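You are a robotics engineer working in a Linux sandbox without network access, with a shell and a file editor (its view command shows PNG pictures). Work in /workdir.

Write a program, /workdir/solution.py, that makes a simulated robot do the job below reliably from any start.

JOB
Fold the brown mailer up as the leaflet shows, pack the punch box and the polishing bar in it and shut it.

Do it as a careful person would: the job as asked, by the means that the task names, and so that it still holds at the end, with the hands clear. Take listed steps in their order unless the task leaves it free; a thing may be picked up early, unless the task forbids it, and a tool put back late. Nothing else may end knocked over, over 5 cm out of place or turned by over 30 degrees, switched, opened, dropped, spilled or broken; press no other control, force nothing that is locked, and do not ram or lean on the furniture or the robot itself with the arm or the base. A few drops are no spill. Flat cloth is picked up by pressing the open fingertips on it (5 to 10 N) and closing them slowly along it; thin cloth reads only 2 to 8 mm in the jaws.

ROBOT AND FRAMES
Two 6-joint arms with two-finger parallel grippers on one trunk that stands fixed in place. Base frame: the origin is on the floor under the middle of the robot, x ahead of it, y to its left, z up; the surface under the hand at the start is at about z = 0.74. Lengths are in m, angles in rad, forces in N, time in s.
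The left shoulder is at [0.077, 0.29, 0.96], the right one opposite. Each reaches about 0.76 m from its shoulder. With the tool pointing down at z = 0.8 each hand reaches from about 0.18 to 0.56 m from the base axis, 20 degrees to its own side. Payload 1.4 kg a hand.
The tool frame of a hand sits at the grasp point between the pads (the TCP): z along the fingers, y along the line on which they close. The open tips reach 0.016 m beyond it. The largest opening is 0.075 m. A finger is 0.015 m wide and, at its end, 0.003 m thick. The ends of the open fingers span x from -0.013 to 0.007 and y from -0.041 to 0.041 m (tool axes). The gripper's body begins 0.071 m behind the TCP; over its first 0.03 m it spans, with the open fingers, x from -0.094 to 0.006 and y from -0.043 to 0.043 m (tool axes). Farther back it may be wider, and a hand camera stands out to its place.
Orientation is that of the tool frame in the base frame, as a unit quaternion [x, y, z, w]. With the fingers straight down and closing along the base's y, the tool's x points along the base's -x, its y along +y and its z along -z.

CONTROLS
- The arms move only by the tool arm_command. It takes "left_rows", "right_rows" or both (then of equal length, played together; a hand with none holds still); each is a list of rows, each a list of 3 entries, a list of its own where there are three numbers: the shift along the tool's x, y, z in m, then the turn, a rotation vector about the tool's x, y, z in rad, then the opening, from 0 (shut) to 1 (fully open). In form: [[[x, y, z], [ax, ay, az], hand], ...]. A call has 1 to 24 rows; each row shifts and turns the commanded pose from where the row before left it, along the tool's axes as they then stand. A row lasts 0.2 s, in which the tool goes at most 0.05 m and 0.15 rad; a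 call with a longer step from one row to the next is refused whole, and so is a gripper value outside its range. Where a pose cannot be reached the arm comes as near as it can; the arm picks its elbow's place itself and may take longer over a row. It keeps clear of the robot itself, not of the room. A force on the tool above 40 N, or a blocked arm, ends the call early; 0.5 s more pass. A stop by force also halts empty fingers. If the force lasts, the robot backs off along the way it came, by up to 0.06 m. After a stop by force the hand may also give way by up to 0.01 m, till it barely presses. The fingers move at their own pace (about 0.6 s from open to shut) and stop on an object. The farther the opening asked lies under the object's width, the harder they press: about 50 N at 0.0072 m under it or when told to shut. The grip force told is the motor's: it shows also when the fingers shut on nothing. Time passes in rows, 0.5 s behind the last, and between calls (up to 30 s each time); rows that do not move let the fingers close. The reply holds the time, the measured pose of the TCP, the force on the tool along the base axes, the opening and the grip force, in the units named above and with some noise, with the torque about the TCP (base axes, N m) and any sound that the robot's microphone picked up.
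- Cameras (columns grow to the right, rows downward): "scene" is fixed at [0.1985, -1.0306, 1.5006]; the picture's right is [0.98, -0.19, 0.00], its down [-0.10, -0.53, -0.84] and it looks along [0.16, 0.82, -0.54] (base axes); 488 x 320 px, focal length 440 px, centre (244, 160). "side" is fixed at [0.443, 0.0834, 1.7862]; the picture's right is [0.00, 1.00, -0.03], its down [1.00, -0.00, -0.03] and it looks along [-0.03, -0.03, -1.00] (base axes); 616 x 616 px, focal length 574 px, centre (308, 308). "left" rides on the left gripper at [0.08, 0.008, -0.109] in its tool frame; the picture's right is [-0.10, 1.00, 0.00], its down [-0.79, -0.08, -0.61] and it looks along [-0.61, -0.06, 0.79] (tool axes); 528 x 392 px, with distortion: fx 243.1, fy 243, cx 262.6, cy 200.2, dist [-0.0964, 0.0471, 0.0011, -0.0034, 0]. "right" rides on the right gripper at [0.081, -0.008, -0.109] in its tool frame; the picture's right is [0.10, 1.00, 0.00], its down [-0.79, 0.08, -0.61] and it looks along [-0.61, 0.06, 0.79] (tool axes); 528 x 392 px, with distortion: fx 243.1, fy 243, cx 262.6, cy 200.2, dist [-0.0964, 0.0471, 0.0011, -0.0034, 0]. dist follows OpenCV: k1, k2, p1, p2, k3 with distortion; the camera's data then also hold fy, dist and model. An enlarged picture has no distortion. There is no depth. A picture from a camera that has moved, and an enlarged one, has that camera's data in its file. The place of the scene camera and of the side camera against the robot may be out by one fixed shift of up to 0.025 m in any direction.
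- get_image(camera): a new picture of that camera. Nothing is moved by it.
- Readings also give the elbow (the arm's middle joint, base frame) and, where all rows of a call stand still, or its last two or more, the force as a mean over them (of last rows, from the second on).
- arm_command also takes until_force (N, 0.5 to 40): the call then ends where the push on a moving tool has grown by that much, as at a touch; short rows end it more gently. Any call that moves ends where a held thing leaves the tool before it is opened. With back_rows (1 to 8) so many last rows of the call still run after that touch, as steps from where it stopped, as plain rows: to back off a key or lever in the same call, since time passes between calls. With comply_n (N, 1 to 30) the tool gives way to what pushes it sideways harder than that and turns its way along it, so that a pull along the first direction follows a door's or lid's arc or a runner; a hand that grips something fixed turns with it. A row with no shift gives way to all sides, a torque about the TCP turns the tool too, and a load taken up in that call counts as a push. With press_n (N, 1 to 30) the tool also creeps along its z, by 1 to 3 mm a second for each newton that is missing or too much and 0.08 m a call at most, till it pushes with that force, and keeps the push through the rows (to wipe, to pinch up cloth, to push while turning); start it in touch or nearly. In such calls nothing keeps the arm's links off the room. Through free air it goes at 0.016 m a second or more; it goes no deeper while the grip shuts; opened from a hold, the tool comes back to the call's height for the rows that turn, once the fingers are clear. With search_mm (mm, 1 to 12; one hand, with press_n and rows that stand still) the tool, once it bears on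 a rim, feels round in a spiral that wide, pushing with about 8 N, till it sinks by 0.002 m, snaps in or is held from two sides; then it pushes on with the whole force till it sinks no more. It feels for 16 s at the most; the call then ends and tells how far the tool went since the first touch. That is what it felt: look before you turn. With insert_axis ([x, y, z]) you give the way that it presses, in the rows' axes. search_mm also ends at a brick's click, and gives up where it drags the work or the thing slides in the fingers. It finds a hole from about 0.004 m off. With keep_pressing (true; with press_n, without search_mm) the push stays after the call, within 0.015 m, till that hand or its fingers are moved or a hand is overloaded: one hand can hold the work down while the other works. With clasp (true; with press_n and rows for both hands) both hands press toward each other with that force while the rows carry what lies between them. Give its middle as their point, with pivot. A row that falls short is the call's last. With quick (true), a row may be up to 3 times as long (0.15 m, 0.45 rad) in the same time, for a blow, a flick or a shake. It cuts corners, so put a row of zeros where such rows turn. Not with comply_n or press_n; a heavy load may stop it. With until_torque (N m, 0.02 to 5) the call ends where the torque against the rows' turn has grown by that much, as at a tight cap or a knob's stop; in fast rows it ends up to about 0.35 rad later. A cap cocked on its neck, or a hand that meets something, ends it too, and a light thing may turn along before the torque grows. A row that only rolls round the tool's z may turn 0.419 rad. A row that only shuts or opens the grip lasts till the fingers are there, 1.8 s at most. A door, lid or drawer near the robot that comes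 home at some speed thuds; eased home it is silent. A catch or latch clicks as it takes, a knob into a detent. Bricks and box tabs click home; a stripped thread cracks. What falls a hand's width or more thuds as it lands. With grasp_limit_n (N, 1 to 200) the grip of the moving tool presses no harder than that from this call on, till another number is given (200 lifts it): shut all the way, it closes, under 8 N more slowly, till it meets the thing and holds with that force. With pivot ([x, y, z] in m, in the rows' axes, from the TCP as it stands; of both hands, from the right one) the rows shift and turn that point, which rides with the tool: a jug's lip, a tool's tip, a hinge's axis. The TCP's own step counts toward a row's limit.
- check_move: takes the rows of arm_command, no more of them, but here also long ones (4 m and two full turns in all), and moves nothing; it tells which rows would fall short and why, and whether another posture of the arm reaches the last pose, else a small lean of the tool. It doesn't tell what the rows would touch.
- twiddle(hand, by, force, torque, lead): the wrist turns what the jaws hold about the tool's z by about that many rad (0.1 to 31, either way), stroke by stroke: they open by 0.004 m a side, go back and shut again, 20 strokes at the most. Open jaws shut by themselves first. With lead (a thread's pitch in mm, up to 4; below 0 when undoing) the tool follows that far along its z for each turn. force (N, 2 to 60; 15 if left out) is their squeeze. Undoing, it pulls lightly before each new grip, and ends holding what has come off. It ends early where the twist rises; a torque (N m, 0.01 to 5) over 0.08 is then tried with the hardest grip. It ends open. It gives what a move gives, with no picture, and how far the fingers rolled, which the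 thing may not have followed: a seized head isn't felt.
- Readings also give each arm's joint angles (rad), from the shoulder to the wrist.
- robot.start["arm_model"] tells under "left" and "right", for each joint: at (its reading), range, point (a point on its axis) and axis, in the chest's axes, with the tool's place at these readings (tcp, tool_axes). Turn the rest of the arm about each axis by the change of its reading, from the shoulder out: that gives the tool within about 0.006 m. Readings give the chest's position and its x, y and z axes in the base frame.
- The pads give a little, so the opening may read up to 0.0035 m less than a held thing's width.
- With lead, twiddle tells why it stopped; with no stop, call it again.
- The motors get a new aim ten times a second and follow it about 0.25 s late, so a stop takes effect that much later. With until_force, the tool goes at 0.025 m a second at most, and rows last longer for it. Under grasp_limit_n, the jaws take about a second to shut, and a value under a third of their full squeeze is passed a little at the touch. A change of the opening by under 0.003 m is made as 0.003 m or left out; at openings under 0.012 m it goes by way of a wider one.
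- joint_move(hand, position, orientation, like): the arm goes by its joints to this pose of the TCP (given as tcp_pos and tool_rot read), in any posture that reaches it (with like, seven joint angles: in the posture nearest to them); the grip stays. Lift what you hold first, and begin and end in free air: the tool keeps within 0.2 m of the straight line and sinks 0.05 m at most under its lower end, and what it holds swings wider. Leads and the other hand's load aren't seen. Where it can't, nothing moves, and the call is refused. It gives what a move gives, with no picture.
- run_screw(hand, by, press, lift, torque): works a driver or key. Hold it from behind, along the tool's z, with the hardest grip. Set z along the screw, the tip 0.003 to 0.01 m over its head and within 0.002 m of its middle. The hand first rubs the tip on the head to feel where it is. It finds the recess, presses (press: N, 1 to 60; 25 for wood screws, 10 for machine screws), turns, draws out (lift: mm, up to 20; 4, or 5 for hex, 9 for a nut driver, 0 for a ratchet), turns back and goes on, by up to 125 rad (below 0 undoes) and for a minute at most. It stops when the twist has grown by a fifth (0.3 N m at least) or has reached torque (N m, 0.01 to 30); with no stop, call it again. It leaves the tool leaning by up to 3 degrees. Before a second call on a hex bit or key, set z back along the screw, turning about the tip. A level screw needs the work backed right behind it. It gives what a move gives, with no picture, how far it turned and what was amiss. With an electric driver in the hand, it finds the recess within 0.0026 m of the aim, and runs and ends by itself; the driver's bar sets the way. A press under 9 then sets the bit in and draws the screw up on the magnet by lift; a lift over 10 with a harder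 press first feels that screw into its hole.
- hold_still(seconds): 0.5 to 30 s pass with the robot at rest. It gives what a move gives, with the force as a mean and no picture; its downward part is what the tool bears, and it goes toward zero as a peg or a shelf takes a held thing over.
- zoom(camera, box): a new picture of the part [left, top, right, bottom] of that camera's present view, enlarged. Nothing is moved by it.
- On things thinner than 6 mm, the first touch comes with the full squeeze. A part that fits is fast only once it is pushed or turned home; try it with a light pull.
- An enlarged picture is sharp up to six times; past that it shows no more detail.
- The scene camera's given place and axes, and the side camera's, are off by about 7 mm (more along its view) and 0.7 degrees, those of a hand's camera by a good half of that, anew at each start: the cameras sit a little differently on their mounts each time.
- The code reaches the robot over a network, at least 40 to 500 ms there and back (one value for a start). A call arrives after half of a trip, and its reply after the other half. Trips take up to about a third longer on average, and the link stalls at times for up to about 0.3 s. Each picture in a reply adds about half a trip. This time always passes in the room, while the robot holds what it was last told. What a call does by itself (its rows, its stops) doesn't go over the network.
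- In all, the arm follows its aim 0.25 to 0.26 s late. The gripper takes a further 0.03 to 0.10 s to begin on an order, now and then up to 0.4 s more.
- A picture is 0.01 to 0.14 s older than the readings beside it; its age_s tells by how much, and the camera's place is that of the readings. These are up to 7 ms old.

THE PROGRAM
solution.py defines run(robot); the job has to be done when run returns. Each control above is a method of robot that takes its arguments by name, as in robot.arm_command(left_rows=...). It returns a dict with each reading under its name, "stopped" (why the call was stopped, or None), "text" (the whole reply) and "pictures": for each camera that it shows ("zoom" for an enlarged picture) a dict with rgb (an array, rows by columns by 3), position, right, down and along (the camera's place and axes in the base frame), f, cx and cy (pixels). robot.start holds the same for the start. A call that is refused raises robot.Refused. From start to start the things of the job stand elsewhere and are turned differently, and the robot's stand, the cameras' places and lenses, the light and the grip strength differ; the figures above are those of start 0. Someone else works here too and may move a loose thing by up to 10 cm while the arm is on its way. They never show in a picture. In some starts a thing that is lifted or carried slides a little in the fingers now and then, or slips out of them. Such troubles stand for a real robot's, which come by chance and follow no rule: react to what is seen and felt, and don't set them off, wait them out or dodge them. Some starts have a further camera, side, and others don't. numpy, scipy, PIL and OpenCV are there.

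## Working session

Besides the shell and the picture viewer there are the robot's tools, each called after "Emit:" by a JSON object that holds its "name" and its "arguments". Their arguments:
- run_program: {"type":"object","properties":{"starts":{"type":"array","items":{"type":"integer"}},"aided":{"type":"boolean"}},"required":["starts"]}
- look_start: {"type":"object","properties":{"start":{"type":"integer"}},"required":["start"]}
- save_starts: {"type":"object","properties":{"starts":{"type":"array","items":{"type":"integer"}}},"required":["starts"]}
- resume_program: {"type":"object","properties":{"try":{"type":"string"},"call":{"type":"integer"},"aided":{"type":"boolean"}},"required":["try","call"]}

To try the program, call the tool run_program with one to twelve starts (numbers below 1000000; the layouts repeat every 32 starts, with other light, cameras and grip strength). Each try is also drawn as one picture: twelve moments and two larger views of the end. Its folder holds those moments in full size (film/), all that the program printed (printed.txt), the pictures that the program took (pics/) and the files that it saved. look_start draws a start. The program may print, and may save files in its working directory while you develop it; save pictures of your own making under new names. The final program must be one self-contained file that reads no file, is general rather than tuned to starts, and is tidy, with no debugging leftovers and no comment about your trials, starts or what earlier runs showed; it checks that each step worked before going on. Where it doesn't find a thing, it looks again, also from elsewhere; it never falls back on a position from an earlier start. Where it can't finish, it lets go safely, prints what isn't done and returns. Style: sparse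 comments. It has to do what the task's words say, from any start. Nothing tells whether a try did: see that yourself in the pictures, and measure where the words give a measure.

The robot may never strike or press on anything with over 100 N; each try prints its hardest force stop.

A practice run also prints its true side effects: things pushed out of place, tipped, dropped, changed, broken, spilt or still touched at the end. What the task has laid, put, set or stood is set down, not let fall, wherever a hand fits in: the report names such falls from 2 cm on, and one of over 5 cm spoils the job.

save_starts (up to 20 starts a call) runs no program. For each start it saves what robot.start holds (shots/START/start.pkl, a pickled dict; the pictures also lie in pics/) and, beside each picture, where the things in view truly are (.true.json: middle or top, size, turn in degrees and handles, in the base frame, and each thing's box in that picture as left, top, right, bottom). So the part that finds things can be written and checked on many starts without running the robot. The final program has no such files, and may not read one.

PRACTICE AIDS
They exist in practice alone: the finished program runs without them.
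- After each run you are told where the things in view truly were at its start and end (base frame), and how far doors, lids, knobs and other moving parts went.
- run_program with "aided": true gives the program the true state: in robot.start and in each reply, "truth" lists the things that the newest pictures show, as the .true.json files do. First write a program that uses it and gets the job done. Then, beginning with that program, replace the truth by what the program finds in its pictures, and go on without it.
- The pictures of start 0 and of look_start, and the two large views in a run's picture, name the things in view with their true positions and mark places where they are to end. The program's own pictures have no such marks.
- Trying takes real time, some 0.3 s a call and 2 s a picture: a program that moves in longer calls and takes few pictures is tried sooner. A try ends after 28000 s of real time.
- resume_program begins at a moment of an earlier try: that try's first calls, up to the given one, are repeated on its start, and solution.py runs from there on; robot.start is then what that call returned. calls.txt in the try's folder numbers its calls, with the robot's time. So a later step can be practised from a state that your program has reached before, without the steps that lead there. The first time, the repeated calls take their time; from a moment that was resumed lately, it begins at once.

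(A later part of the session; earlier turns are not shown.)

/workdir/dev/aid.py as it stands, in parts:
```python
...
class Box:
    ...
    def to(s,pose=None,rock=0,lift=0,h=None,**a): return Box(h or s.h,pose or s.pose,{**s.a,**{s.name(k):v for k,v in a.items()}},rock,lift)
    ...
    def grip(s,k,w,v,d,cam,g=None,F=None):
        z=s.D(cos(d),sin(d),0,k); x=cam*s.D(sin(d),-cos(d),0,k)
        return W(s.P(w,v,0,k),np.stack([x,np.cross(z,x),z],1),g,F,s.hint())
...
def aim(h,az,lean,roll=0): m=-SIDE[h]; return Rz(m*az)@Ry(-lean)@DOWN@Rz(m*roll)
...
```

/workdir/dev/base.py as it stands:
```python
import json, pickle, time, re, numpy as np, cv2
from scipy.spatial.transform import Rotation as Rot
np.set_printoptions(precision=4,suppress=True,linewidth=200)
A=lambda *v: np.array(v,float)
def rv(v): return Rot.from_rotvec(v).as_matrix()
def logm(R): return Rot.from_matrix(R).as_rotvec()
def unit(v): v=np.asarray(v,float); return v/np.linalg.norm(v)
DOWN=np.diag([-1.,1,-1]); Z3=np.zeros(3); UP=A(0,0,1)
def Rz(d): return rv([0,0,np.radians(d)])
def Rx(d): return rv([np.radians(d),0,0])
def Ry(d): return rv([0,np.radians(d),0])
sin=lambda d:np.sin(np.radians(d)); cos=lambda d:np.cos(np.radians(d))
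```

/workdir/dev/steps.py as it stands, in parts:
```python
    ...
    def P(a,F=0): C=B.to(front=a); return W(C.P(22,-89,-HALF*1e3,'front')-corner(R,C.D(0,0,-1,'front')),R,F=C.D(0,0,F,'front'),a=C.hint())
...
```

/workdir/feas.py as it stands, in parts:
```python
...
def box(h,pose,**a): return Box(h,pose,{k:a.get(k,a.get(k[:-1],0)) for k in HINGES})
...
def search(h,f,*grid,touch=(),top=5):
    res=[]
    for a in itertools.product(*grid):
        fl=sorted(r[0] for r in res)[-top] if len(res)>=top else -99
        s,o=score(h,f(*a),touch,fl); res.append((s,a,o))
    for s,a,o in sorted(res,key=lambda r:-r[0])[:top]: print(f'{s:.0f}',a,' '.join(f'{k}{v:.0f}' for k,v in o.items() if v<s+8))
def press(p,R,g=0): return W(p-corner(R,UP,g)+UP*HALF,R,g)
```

View /workdir/pics/a.png

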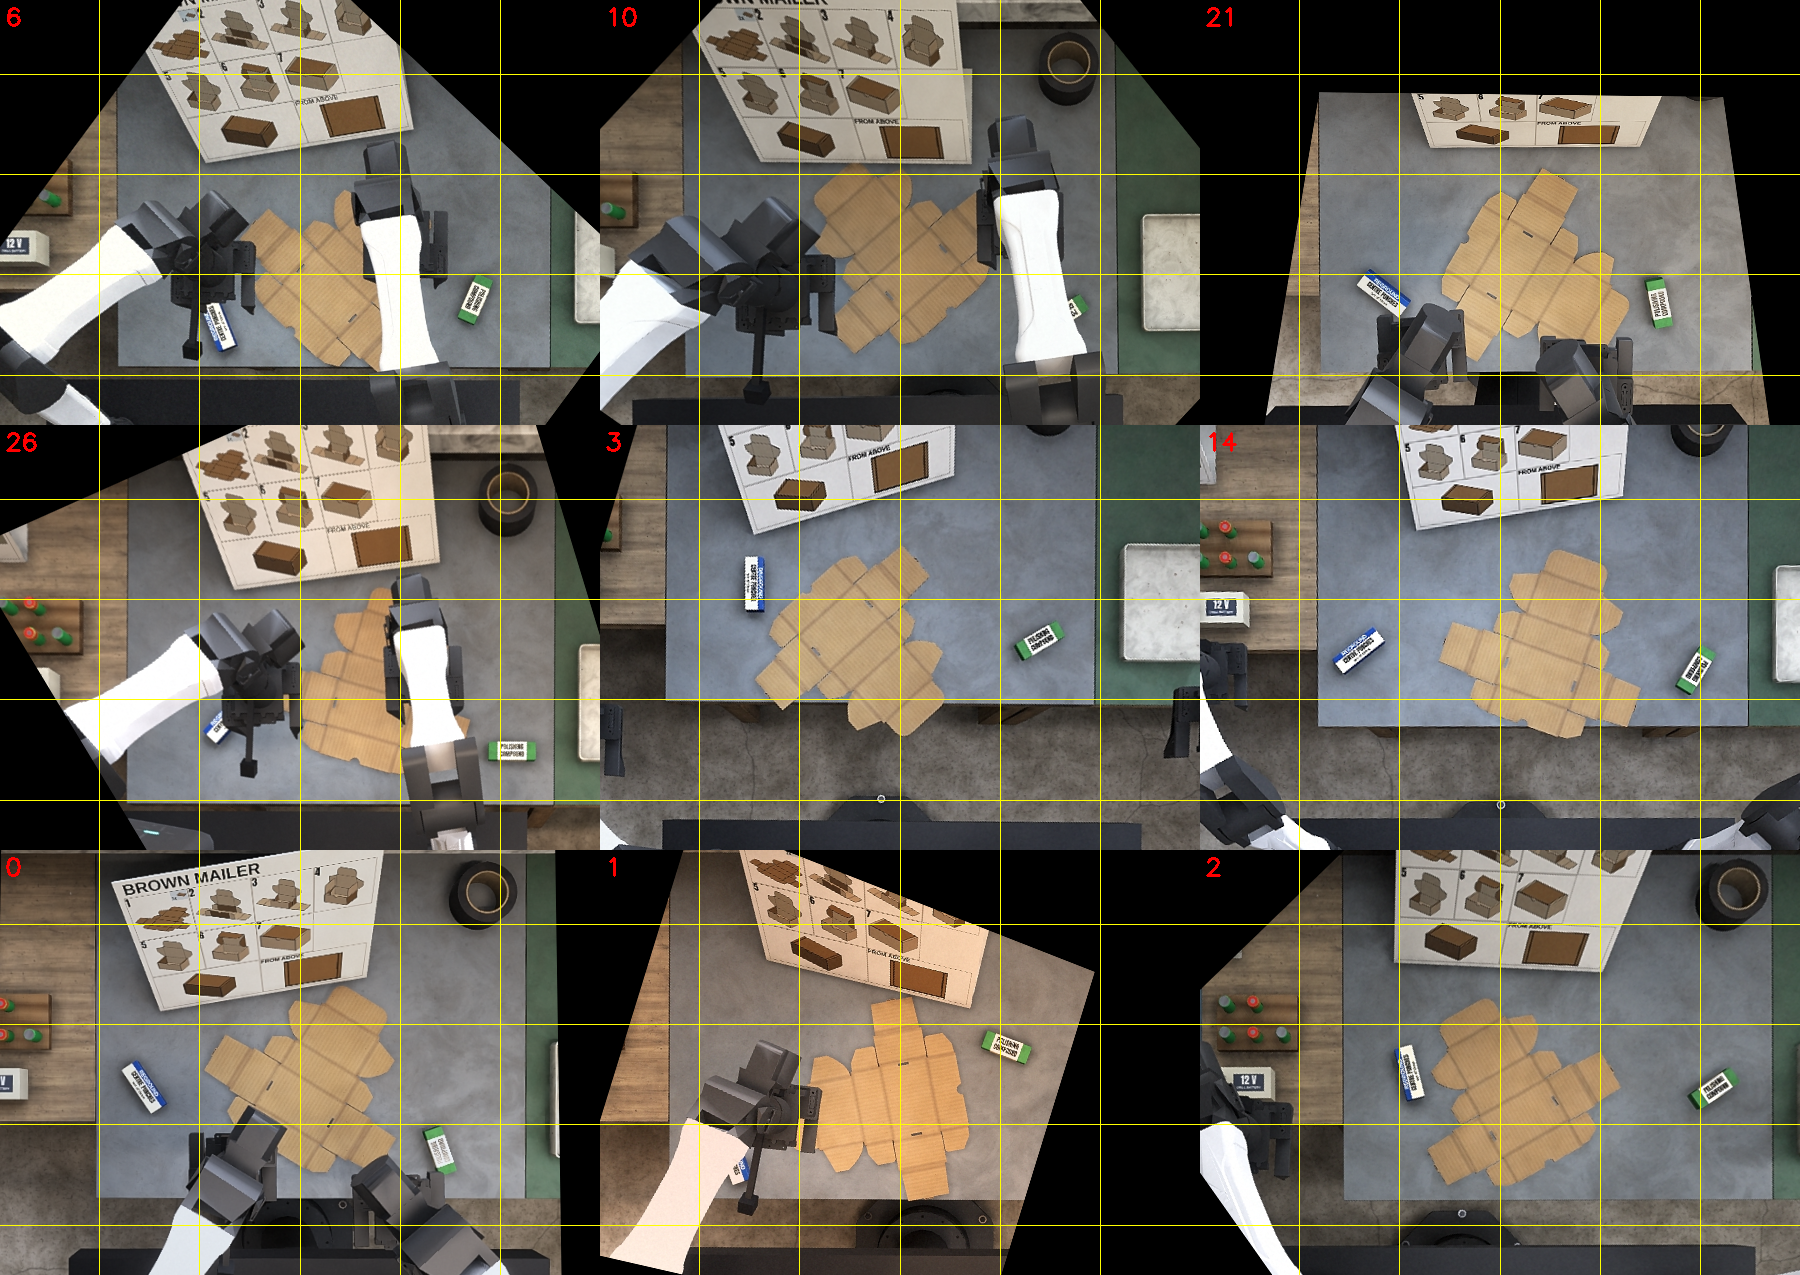

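```bash
cd /workdir; cat > t.py <<'E'
exec(open('feas.py').read())
print('tuck')
def f(y,yaw,w,d):
    seq=[]
    for x in(.41,.45):
        B=box(L,(x,y,yaw),front=80)
        for a in(15,45,70,95,115,137): C=B.to(back=a,lid=14); seq.append((C,C.grip('tuck',w,215,d,-1,g=0),None))
    return seq
search(L,f,(-.04,0,.04,.08),(-25,-35,-45,-60),(-20,10),(-100,-110,-120,-130),touch=('tuck',),top=12)
def f(w,v,az,lean,roll):
    seq=[]
    for x in(.41,.45):
        B=box(L,(x,0.04,-40),front=80)
        for a in(0,60,95,135):
            C=B.to(back=a,lid=14); seq.append((C,press(B.P(-w,v,0),aim(R_,az,lean,roll)),C.grip('tuck',-10,215,-120,-1,g=0) if a else None))
    return seq
search(R_,f,(110,125),(0,20),(70,90,110,130),(30,40,50),(-30,0,30,60,90),touch=('outerR','topR','innerR'))
E
time python3 t.py
```

```text
tuck
13 (0.04, -25, -20, -130) J14 plate13 tuck19
13 (0.08, -25, -20, -130) J14 plate13 tuck19
6 (0, -25, -20, -130) J6 plate13
6 (-0.04, -35, -20, -130) plate6
6 (0, -35, -20, -130) plate6
-0 (0.04, -35, -20, -130) J-0 plate6
-5 (-0.04, -35, 10, -130) plate-5
-5 (0, -25, 10, -130) plate-5
-5 (0, -35, 10, -130) plate-5
-5 (0.04, -25, 10, -120) J-2 plate-5
-5 (0.04, -25, 10, -130) plate-5
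-5 (0.04, -35, 10, -130) plate-5
17 (125, 20, 70, 40, 60) table23 wingR17 lid22 tuck18 f-bearR18
16 (110, 0, 90, 50, 90) J18 table19 wingR16 f-wingR17
12 (125, 20, 70, 50, 60) table19 wingR12 f-wingR20
10 (125, 0, 90, 50, 60) J10 wingR15
9 (125, 0, 70, 40, 60) wingR9 f-wingR10
real	0m3.860s
user	0m3.972s
sys	0m0.048s
```

```bash
cd /workdir; cat > t.py <<'E'
exec(open('feas.py').read())
def f(y,yaw,w,v,az,lean,roll):
    seq=[]
    for x in(.41,.45):
        B=box(L,(x,y,yaw),front=80)
        for a in(0,60,95,130):
            C=B.to(back=a,lid=25); seq.append((C,press(B.P(-w,v,0),aim(R_,az,lean,roll)),C.grip('tuck',-20,215,-130,-1,g=0) if a else None))
    return seq
search(R_,f,(.04,),(-25,-30),(125,140),(0,15),(60,75,90),(35,45,55),(30,60,90),touch=('outerR','topR','innerR'))
def f(y,yaw,w,d):
    seq=[]
    for x in(.41,.45):
        B=box(L,(x,y,yaw),front=80)
        for a,l,t in((8,14,0),(45,30,0),(70,30,0),(95,30,0),(115,30,0),(132,30,-8)): C=B.to(back=a,lid=l,tuck=t); seq.append((C,C.grip('tuck',w,215,d,-1,g=0),None))
    return seq
search(L,f,(0,.04,.08),(-20,-25,-30),(-35,-20),(-120,-130,-140,-150),touch=('tuck',),top=8)
print('carry')
def f(w,d,cam):
    seq=[]
    for P in((.41,-.1,15),(.45,-.1,15),(.45,.04,-25),(.41,.04,-25),(.44,0,-60),(.44,0,-90)):
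        C=box(L,P,front=80,lid=14,back=75*(P[2]<0)); seq.append((C,C.grip('front',w,-80,d,cam,g=0),None))
    return seq
search(R_,f,(-30,30),(50,70,90,110),(1,-1),touch=('front',))
E
time python3 t.py
```

```text
17 (0.04, -30, 140, 0, 75, 45, 60) J21 table21 wingR17
16 (0.04, -30, 140, 15, 75, 55, 60) table16 innerR23 wingR16
13 (0.04, -30, 140, 0, 75, 55, 60) table16 wingR13
12 (0.04, -30, 140, 15, 75, 45, 60) J12
12 (0.04, -25, 140, 15, 75, 55, 60) table16 hands12 wingR14
10 (0, -30, -35, -130) J10 plate13
10 (0.04, -25, -35, -130) J10
10 (0.08, -20, -20, -140) J10 plate13 tuck10
10 (0, -25, -35, -140) J11 plate11 tuck10
10 (0.04, -25, -35, -140) J12 plate11 tuck10
10 (0.04, -20, -35, -140) J10 tuck10
10 (0.08, -20, -35, -140) J11 tuck10
9 (0.08, -25, -35, -140) J9 plate11 tuck10
carry
-15 (-30, 90, 1) J-15
-15 (30, 70, 1) J-15
-22 (30, 90, 1) J-22
-26 (-30, 110, 1) J-26
-32 (30, 110, 1) J-32
real	0m4.379s
user	0m4.506s
sys	0m0.047s
```

```bash
cd /workdir && ls -la . dev && cat mk.sh
```

```text
.:
total 548
drwxr-xr-x  8 agent agent   4096 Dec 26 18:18 .
drwxr-xr-x 22 root  root    4096 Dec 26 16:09 ..
-rw-r--r--  1 agent agent 422975 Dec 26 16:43 cal.pkl
drwxr-xr-x  2 agent agent   4096 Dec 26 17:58 dev
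-rw-r--r--  1 agent agent   5653 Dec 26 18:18 dry.py
-rw-r--r--  1 agent agent   2791 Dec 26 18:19 feas.py
-rw-r--r--  1 agent agent    775 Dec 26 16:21 geo.py
-rwxr-xr-x  1 agent agent     90 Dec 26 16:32 last.sh
-rwxr-xr-x  1 agent agent    594 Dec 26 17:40 mk.sh
-rw-r--r--  1 agent agent    638 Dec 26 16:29 mont.py
drwxr-xr-x  2 agent agent   4096 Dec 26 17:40 old
-rw-r--r--  1 agent agent   1696 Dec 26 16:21 ortho.py
drwxr-xr-x  2 agent agent   4096 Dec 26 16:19 pics
-rw-r--r--  1 agent agent   6455 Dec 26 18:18 resume.pkl
drwxr-xr-x 26 agent agent   4096 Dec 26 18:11 runs
drwxr-xr-x 46 agent agent   4096 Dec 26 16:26 shots
-rw-r--r--  1 agent agent  33356 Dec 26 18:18 solution.py
drwxr-xr-x  3 agent agent   4096 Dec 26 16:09 start0
-rw-r--r--  1 agent agent    562 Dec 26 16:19 summ.py
-rw-r--r--  1 agent agent   1107 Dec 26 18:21 t.py
-rw-r--r--  1 agent agent    798 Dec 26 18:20 t2.py
-rw-r--r--  1 agent agent   1162 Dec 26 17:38 t3.py

dev:
total 72
drwxr-xr-x 2 agent agent 4096 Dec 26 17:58 .
drwxr-xr-x 8 agent agent 4096 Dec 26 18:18 ..
-rw-r--r-- 1 agent agent 2440 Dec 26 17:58 aid.py
-rw-r--r-- 1 agent agent 1562 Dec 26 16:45 arm.py
-rw-r--r-- 1 agent agent  606 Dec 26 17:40 base.py
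-rw-r--r-- 1 agent agent 1016 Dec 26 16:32 box.py
-rw-r--r-- 1 agent agent  399 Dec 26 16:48 cal15.py
-rw-r--r-- 1 agent agent 3404 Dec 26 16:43 calfit.py
-rw-r--r-- 1 agent agent 1554 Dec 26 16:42 kin.py
-rw-r--r-- 1 agent agent    0 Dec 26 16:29 kin_head.py
-rw-r--r-- 1 agent agent 3989 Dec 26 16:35 lib.py
-rw-r--r-- 1 agent agent  126 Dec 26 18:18 m.py
-rw-r--r-- 1 agent agent 4425 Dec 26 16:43 model.py
-rw-r--r-- 1 agent agent 4814 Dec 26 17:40 rig.py
-rw-r--r-- 1 agent agent 4456 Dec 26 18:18 steps.py
-rw-r--r-- 1 agent agent 2979 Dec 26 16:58 tb.py
#!/bin/bash
# mk.sh [-r run call] files...
cd /workdir; RES="RESUME={}"
if [ "$1" = -r ]; then RES=$(python3 - "$2" "$3" <<'P'
import sys,glob,pickle
L=pickle.load(open(glob.glob(f'runs/{sys.argv[1]}*/log.pkl')[0],'rb')); e=[e for e in L if e['state']['n']==int(sys.argv[2])][-1]
pickle.dump(e,open('resume.pkl','wb'))
print(f"class _R(dict):\n    def get(s,k,d): return pickle.loads({pickle.dumps(e['state'])!r})\nRESUME=_R()")
P
); shift 3; else rm -f resume.pkl; fi
(cat dev/base.py dev/kin.py dev/model.py dev/arm.py dev/cal15.py; echo "$RES"; cat dev/rig.py dev/aid.py "$@") > solution.py
```

```bash
cd /workdir && cat dev/base.py dev/kin.py dev/model.py dev/arm.py dev/cal15.py
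```

```text
import json, pickle, time, re, numpy as np, cv2
from scipy.spatial.transform import Rotation as Rot
np.set_printoptions(precision=4,suppress=True,linewidth=200)
A=lambda *v: np.array(v,float)
def rv(v): return Rot.from_rotvec(v).as_matrix()
def logm(R): return Rot.from_matrix(R).as_rotvec()
def unit(v): v=np.asarray(v,float); return v/np.linalg.norm(v)
DOWN=np.diag([-1.,1,-1]); Z3=np.zeros(3); UP=A(0,0,1)
def Rz(d): return rv([0,0,np.radians(d)])
def Rx(d): return rv([np.radians(d),0,0])
def Ry(d): return rv([0,np.radians(d),0])
sin=lambda d:np.sin(np.radians(d)); cos=lambda d:np.cos(np.radians(d))
SIDE={'left':1,'right':-1}
QLO=A(-2.583,-1.536,.035,-1.536,.035,-2.059); QHI=A(3.019,2.059,3.054,1.536,3.107,2.059)
UPPER,FORE,BEND,WRIST,TOOL=.264,.2522,.2402,.074,A(.0438,0,.1665)
def shoulder(h): return A(.06,.3*SIDE[h],.96)
def fk(h,q,links=False):
    s=SIDE[h]; a=-s*q[0]; e=A(np.cos(a),np.sin(a),0); n=A(-e[1],e[0],0); Z=A(0,0,1)
    d=lambda t:e*np.sin(t)+Z*np.cos(t)
    S=shoulder(h)+.02*e; E=S+UPPER*d(q[1]); J=E+FORE*d(q[1]+q[2]-BEND); t=q[1]+q[2]+q[3]; W=J+WRIST*d(t)
    k=d(t-np.pi/2)
    R=np.stack([-k,n,d(t)],1)@rv([-s*(q[4]-np.pi/2),0,0])@rv([0,0,-s*q[5]])
    if links: return S,E,J,W,W+R@TOOL,R
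    return W+R@TOOL,R
def ik(h,p,R):
    s=SIDE[h]; W=np.asarray(p)-R@TOOL-shoulder(h); a=np.arctan2(W[1],W[0])
    e=A(np.cos(a),np.sin(a),0); n=A(-e[1],e[0],0); z=R[:,2]
    q5=np.pi/2+s*np.arcsin(np.clip(z@n,-1,1)); t=np.arctan2(z@e,z[2])%(2*np.pi)
    r=np.hypot(W[0],W[1])-.02-WRIST*np.sin(t); hh=W[2]-WRIST*np.cos(t); L=np.hypot(r,hh)
    c=(L*L-UPPER**2-FORE**2)/(2*UPPER*FORE)
    if abs(c)>1: return None
    b=np.arccos(c); q2=np.arctan2(r,hh)-np.arctan2(FORE*np.sin(b),UPPER+FORE*c)
    k=e*np.sin(t-np.pi/2)+A(0,0,np.cos(t-np.pi/2)); y=np.cross(z,-k)
    return A(-s*a,q2,b+BEND,t-q2-b-BEND,q5,-s*np.arctan2(R[:,0]@y,R[:,0]@-k))
def margin(h,p,R):
    q=ik(h,p,R)
    return -9 if q is None else min(np.min(q-QLO),np.min(QHI-q),q[2]-BEND-.15)
def jac(h,q):
    p,R=fk(h,q); J=np.zeros((6,6))
    for i in range(6):
        d=np.zeros(6); d[i]=1e-5; p1,R1=fk(h,q+d); J[:3,i]=(p1-p)/1e-5; J[3:,i]=logm(R1@R.T)/1e-5
    return J
def mirror(half): return half+[(-u,v) for u,v in half[::-1]]
def build_panels():
    """name: (parent, hinge point, hinge axis, outline) of the flat blank, in mm."""
    ear=[(75,50),(114,50),(117.5,53.5),(117.5,87.7),(93.5,102.5),(75,103.5)]
    notch=[(-11,-106.3),(-9.5,-100.8),(-5.5,-96.8),(0,-95.5)]
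    P={'floor':(None,None,None,mirror([(78,-47.5),(78,47.5)])),
       'front':('floor',(0,-47.5),(-1,0),mirror([(-u,v) for u,v in notch[:3][::-1]]+[(75,-106.3),(75,-47.5)])),
       'back':('floor',(0,47.5),(1,0),mirror([(75,47.5),(75,106.5)])),
       'lid':('back',(0,106.5),(1,0),mirror([(67,106.5),(67,198)])),
       'tuck':('lid',(0,198),(1,0),mirror([(62,198),(62,229.5),(59.3,239.5),(52,246.8),(42,249.5)]))}
    for n,s in(('R',1),('L',-1)):
        side={'fear':('front',75,[(u,-v) for u,v in ear]),'bear':('back',75,ear),
              'outer':('floor',78,[(78,-48.6),(137.3,-48.6),(137.3,48.6),(78,48.6)]),
              'top':('outer'+n,137.3,[(137.3,-44.3),(144.2,-44.3),(144.2,44.3),(137.3,44.3)]),
              'inner':('top'+n,144.2,[(144.2,-44.3),(200.7,-41.5),(200.7,41.5),(144.2,44.3)]),
              'wing':('lid',67,[(67,107.5),(84.5,112),(101,125),(116.3,146.5),(116.3,172.5),(67,190)])}
        for k,(parent,u,poly) in side.items(): P[k+n]=(parent,(s*u,0),(0,-s),[(s*a,c) for a,c in poly])
    out={}
    for k,(parent,at,axis,poly) in P.items():
        poly=np.array(poly,float)/1e3
        if np.sum(poly[:,0]*np.roll(poly[:,1],-1)-poly[:,1]*np.roll(poly[:,0],-1))<0: poly=poly[::-1]
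        out[k]=(parent,at and A(*at,0)/1e3,axis and A(*axis,0),poly)
    return out
PANELS=build_panels(); NAMES=list(PANELS); HINGES=NAMES[1:]; HALF=.0015; TABLE=.74
def inside(poly,X,grow=0):
    a=poly[:,None]; c=np.roll(poly,-1,0)[:,None]; dy=c[...,1]-a[...,1]
    hit=((a[...,1]>X[:,1])!=(c[...,1]>X[:,1]))&(X[:,0]<a[...,0]+(X[:,1]-a[...,1])*(c[...,0]-a[...,0])/np.where(dy==0,1,dy))
    return hit.sum(0)%2==1
def edge_samples(step=.005):
    rows=[]
    for i,(k,(_,_,_,poly)) in enumerate(PANELS.items()):
        loops=[poly]
        if k=='floor': loops+=[A((s*71.3-2.4,-11),(s*71.3-2.4,11),(s*71.3+2.4,11),(s*71.3+2.4,-11))/1e3 for s in(1,-1)]
        for loop in loops:
            for a,c in zip(loop,np.roll(loop,-1,0)):
                L=np.linalg.norm(c-a); t=(c-a)/L; n=max(1,int(round(L/step)))
                for x in a+(c-a)*((np.arange(n)+.5)/n)[:,None]:
                    o=(x+A(t[1],-t[0])*.0004)[None]
                    crease=any(inside(q[3],o)[0] for kk,q in PANELS.items() if kk!=k)
                    tab=k[:5]=='inner' and abs(x[0])>.2 and abs(x[1])<.012
                    if not tab: rows.append((i,*x,*t,crease))
    r=np.array(rows); z=np.zeros((len(r),1))
    return r[:,0].astype(int),np.hstack([r[:,1:3],z]),np.hstack([r[:,3:5],z]),r[:,5]>0
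E_PANEL,E_POINT,E_DIR,E_CREASE=edge_samples()
def place(pose,angles):
    """Rotation and shift of each panel in the base frame."""
    Rs=[rv([0,0,pose[2]])]; ts=[A(pose[0],pose[1],TABLE+HALF)]
    for k,a in zip(HINGES,angles):
        parent,at,axis,_=PANELS[k]; j=NAMES.index(parent); r=rv(axis*a)
        Rs.append(Rs[j]@r); ts.append(ts[j]+Rs[j]@(at-r@at))
    return np.array(Rs),np.array(ts)
class Cam:
    def __init__(s,pic):
        s.p=np.array(pic['position']); s.R=Rot.from_matrix(np.stack([pic['right'],pic['down'],pic['along']],1)).as_matrix()
        s.f=A(pic['f'],pic.get('fy',pic['f'])); s.c=A(pic['cx'],pic['cy'])-.5; s.dist=pic.get('dist'); s.rgb=pic['rgb']; s.size=A(*s.rgb.shape[1::-1])
    def pixel(s,X):
        z=np.maximum(X[...,2:],1e-3); m=X[...,:2]/z
        if s.dist is not None:
            k1,k2,p1,p2,_=s.dist; x,y=m[...,0],m[...,1]; r=np.minimum(x*x+y*y,4); g=1+k1*r+k2*r*r
            m=np.stack([x*g+2*p1*x*y+p2*(r+2*x*x),y*g+p1*(r+2*y*y)+2*p2*x*y],-1)
        return m*s.f+s.c
    def project(s,X): return s.pixel((X-s.p)@s.R)
def hidden(X,eye,Rs,ts,own=None,gap=.002):
    """Which of the points X lie behind a panel, and which have a panel behind them."""
    front=np.zeros(len(X),bool); behind=front.copy(); L=np.linalg.norm(X-eye,axis=1)
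    for i,k in enumerate(NAMES):
        e=(eye-ts[i])@Rs[i]; d=(X-eye)@Rs[i]; t=(np.sign(e[2])*HALF-e[2])/np.where(np.abs(d[:,2])<1e-9,1e-9,d[:,2])
        hit=inside(PANELS[k][3],e[:2]+t[:,None]*d[:,:2])&(t>0)
        if own is not None: hit&=own!=i
        front|=hit&((1-t)*L>gap); behind|=hit&((1-t)*L<=gap)
    return front,behind
MOUNT={'left':(A(.080,.008,-.109),rv(np.radians([-28.45,-31.38,91.8]))),'right':(A(.080,-.008,-.1085),rv(np.radians([-30.58,-27.72,81.1])))}
def true_tool(h,c,q):
    p,R=fk(h,q+c[:6]); r=rv(c[9:12]); S=shoulder(h)
    return S+c[6:9]+r@(p-S),r@R
def true_ik(h,c,p,R):
    r=rv(c[9:12]).T; S=shoulder(h); q=ik(h,S+r@(p-S-c[6:9]),r@R)
    return None if q is None else q-c[:6]
def true_cam(h,c,q):
    p,R=true_tool(h,c,q); return p+R@(MOUNT[h][0]+c[12:15]),R@rv(c[15:18])@MOUNT[h][1]
def cam_q(h,p,R):
    R=R@MOUNT[h][1].T; return ik(h,p-R@MOUNT[h][0],R)
def tip_points(s): return A(*[(x,s*(37.5+y),z) for x,z,t in((7,16,2.6),(-4,16,2.6),(7,-8,6),(-25,-8,6)) for y in(0,t)])/1e3
def finger_tips(h,cam,rgb):
    """Pixels of the two open fingertips in a hand's picture."""
    g=cv2.resize(rgb.max(2).astype('f4'),None,fx=4,fy=4,interpolation=cv2.INTER_LINEAR); out=[]
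    for s in(-1,1):
        uv=cam.pixel((tip_points(s)-MOUNT[h][0])@MOUNT[h][1]); u,v=np.round((uv[0]+.5)*4).astype(int)
        m=np.zeros((104,120),'u1'); cv2.fillConvexPoly(m,cv2.convexHull(np.round(((uv+.5)*4-.5-[u-60,v-24])*16).astype('i4')),1,shift=4)
        k=np.ones((13,13),'u1'); inner=(m-cv2.erode(m,k)).astype('f4'); outer=(cv2.dilate(m,k)-m).astype('f4')
        w=g[v-124:v+180,u-160:u+160]; dark=np.percentile(w,4); w=np.clip((w-dark-20)/110,0,1).astype('f4')
        score=cv2.matchTemplate(w,outer/outer.sum()-inner/inner.sum(),cv2.TM_CCORR); _,best,_,at=cv2.minMaxLoc(score)
        if best<.4: return None
        out.append(uv[0]+(A(*at)-100)/4)
    return np.array(out)
CAL={h:np.array(v) for h,v in {'left': [-0.00096, -0.00112, 0.0163, -0.03421, -0.00977, 0.08013, -0.00472, 0.00344, 0.00102, 0.00871, -0.00992, 0.00013, 0.00451, -0.00134, -0.00601, 0.00513, -0.00183, -0.00206], 'right': [-0.00482, 0.01405, 0.01044, 0.00627, -0.01284, -0.02703, 0.0035, 0.0026, 0.00265, -0.0089, -0.01806, -0.00068, 0.00207, 0.00247, -0.01137, -0.0028, -0.0048, -0.00146]}.items()}
```

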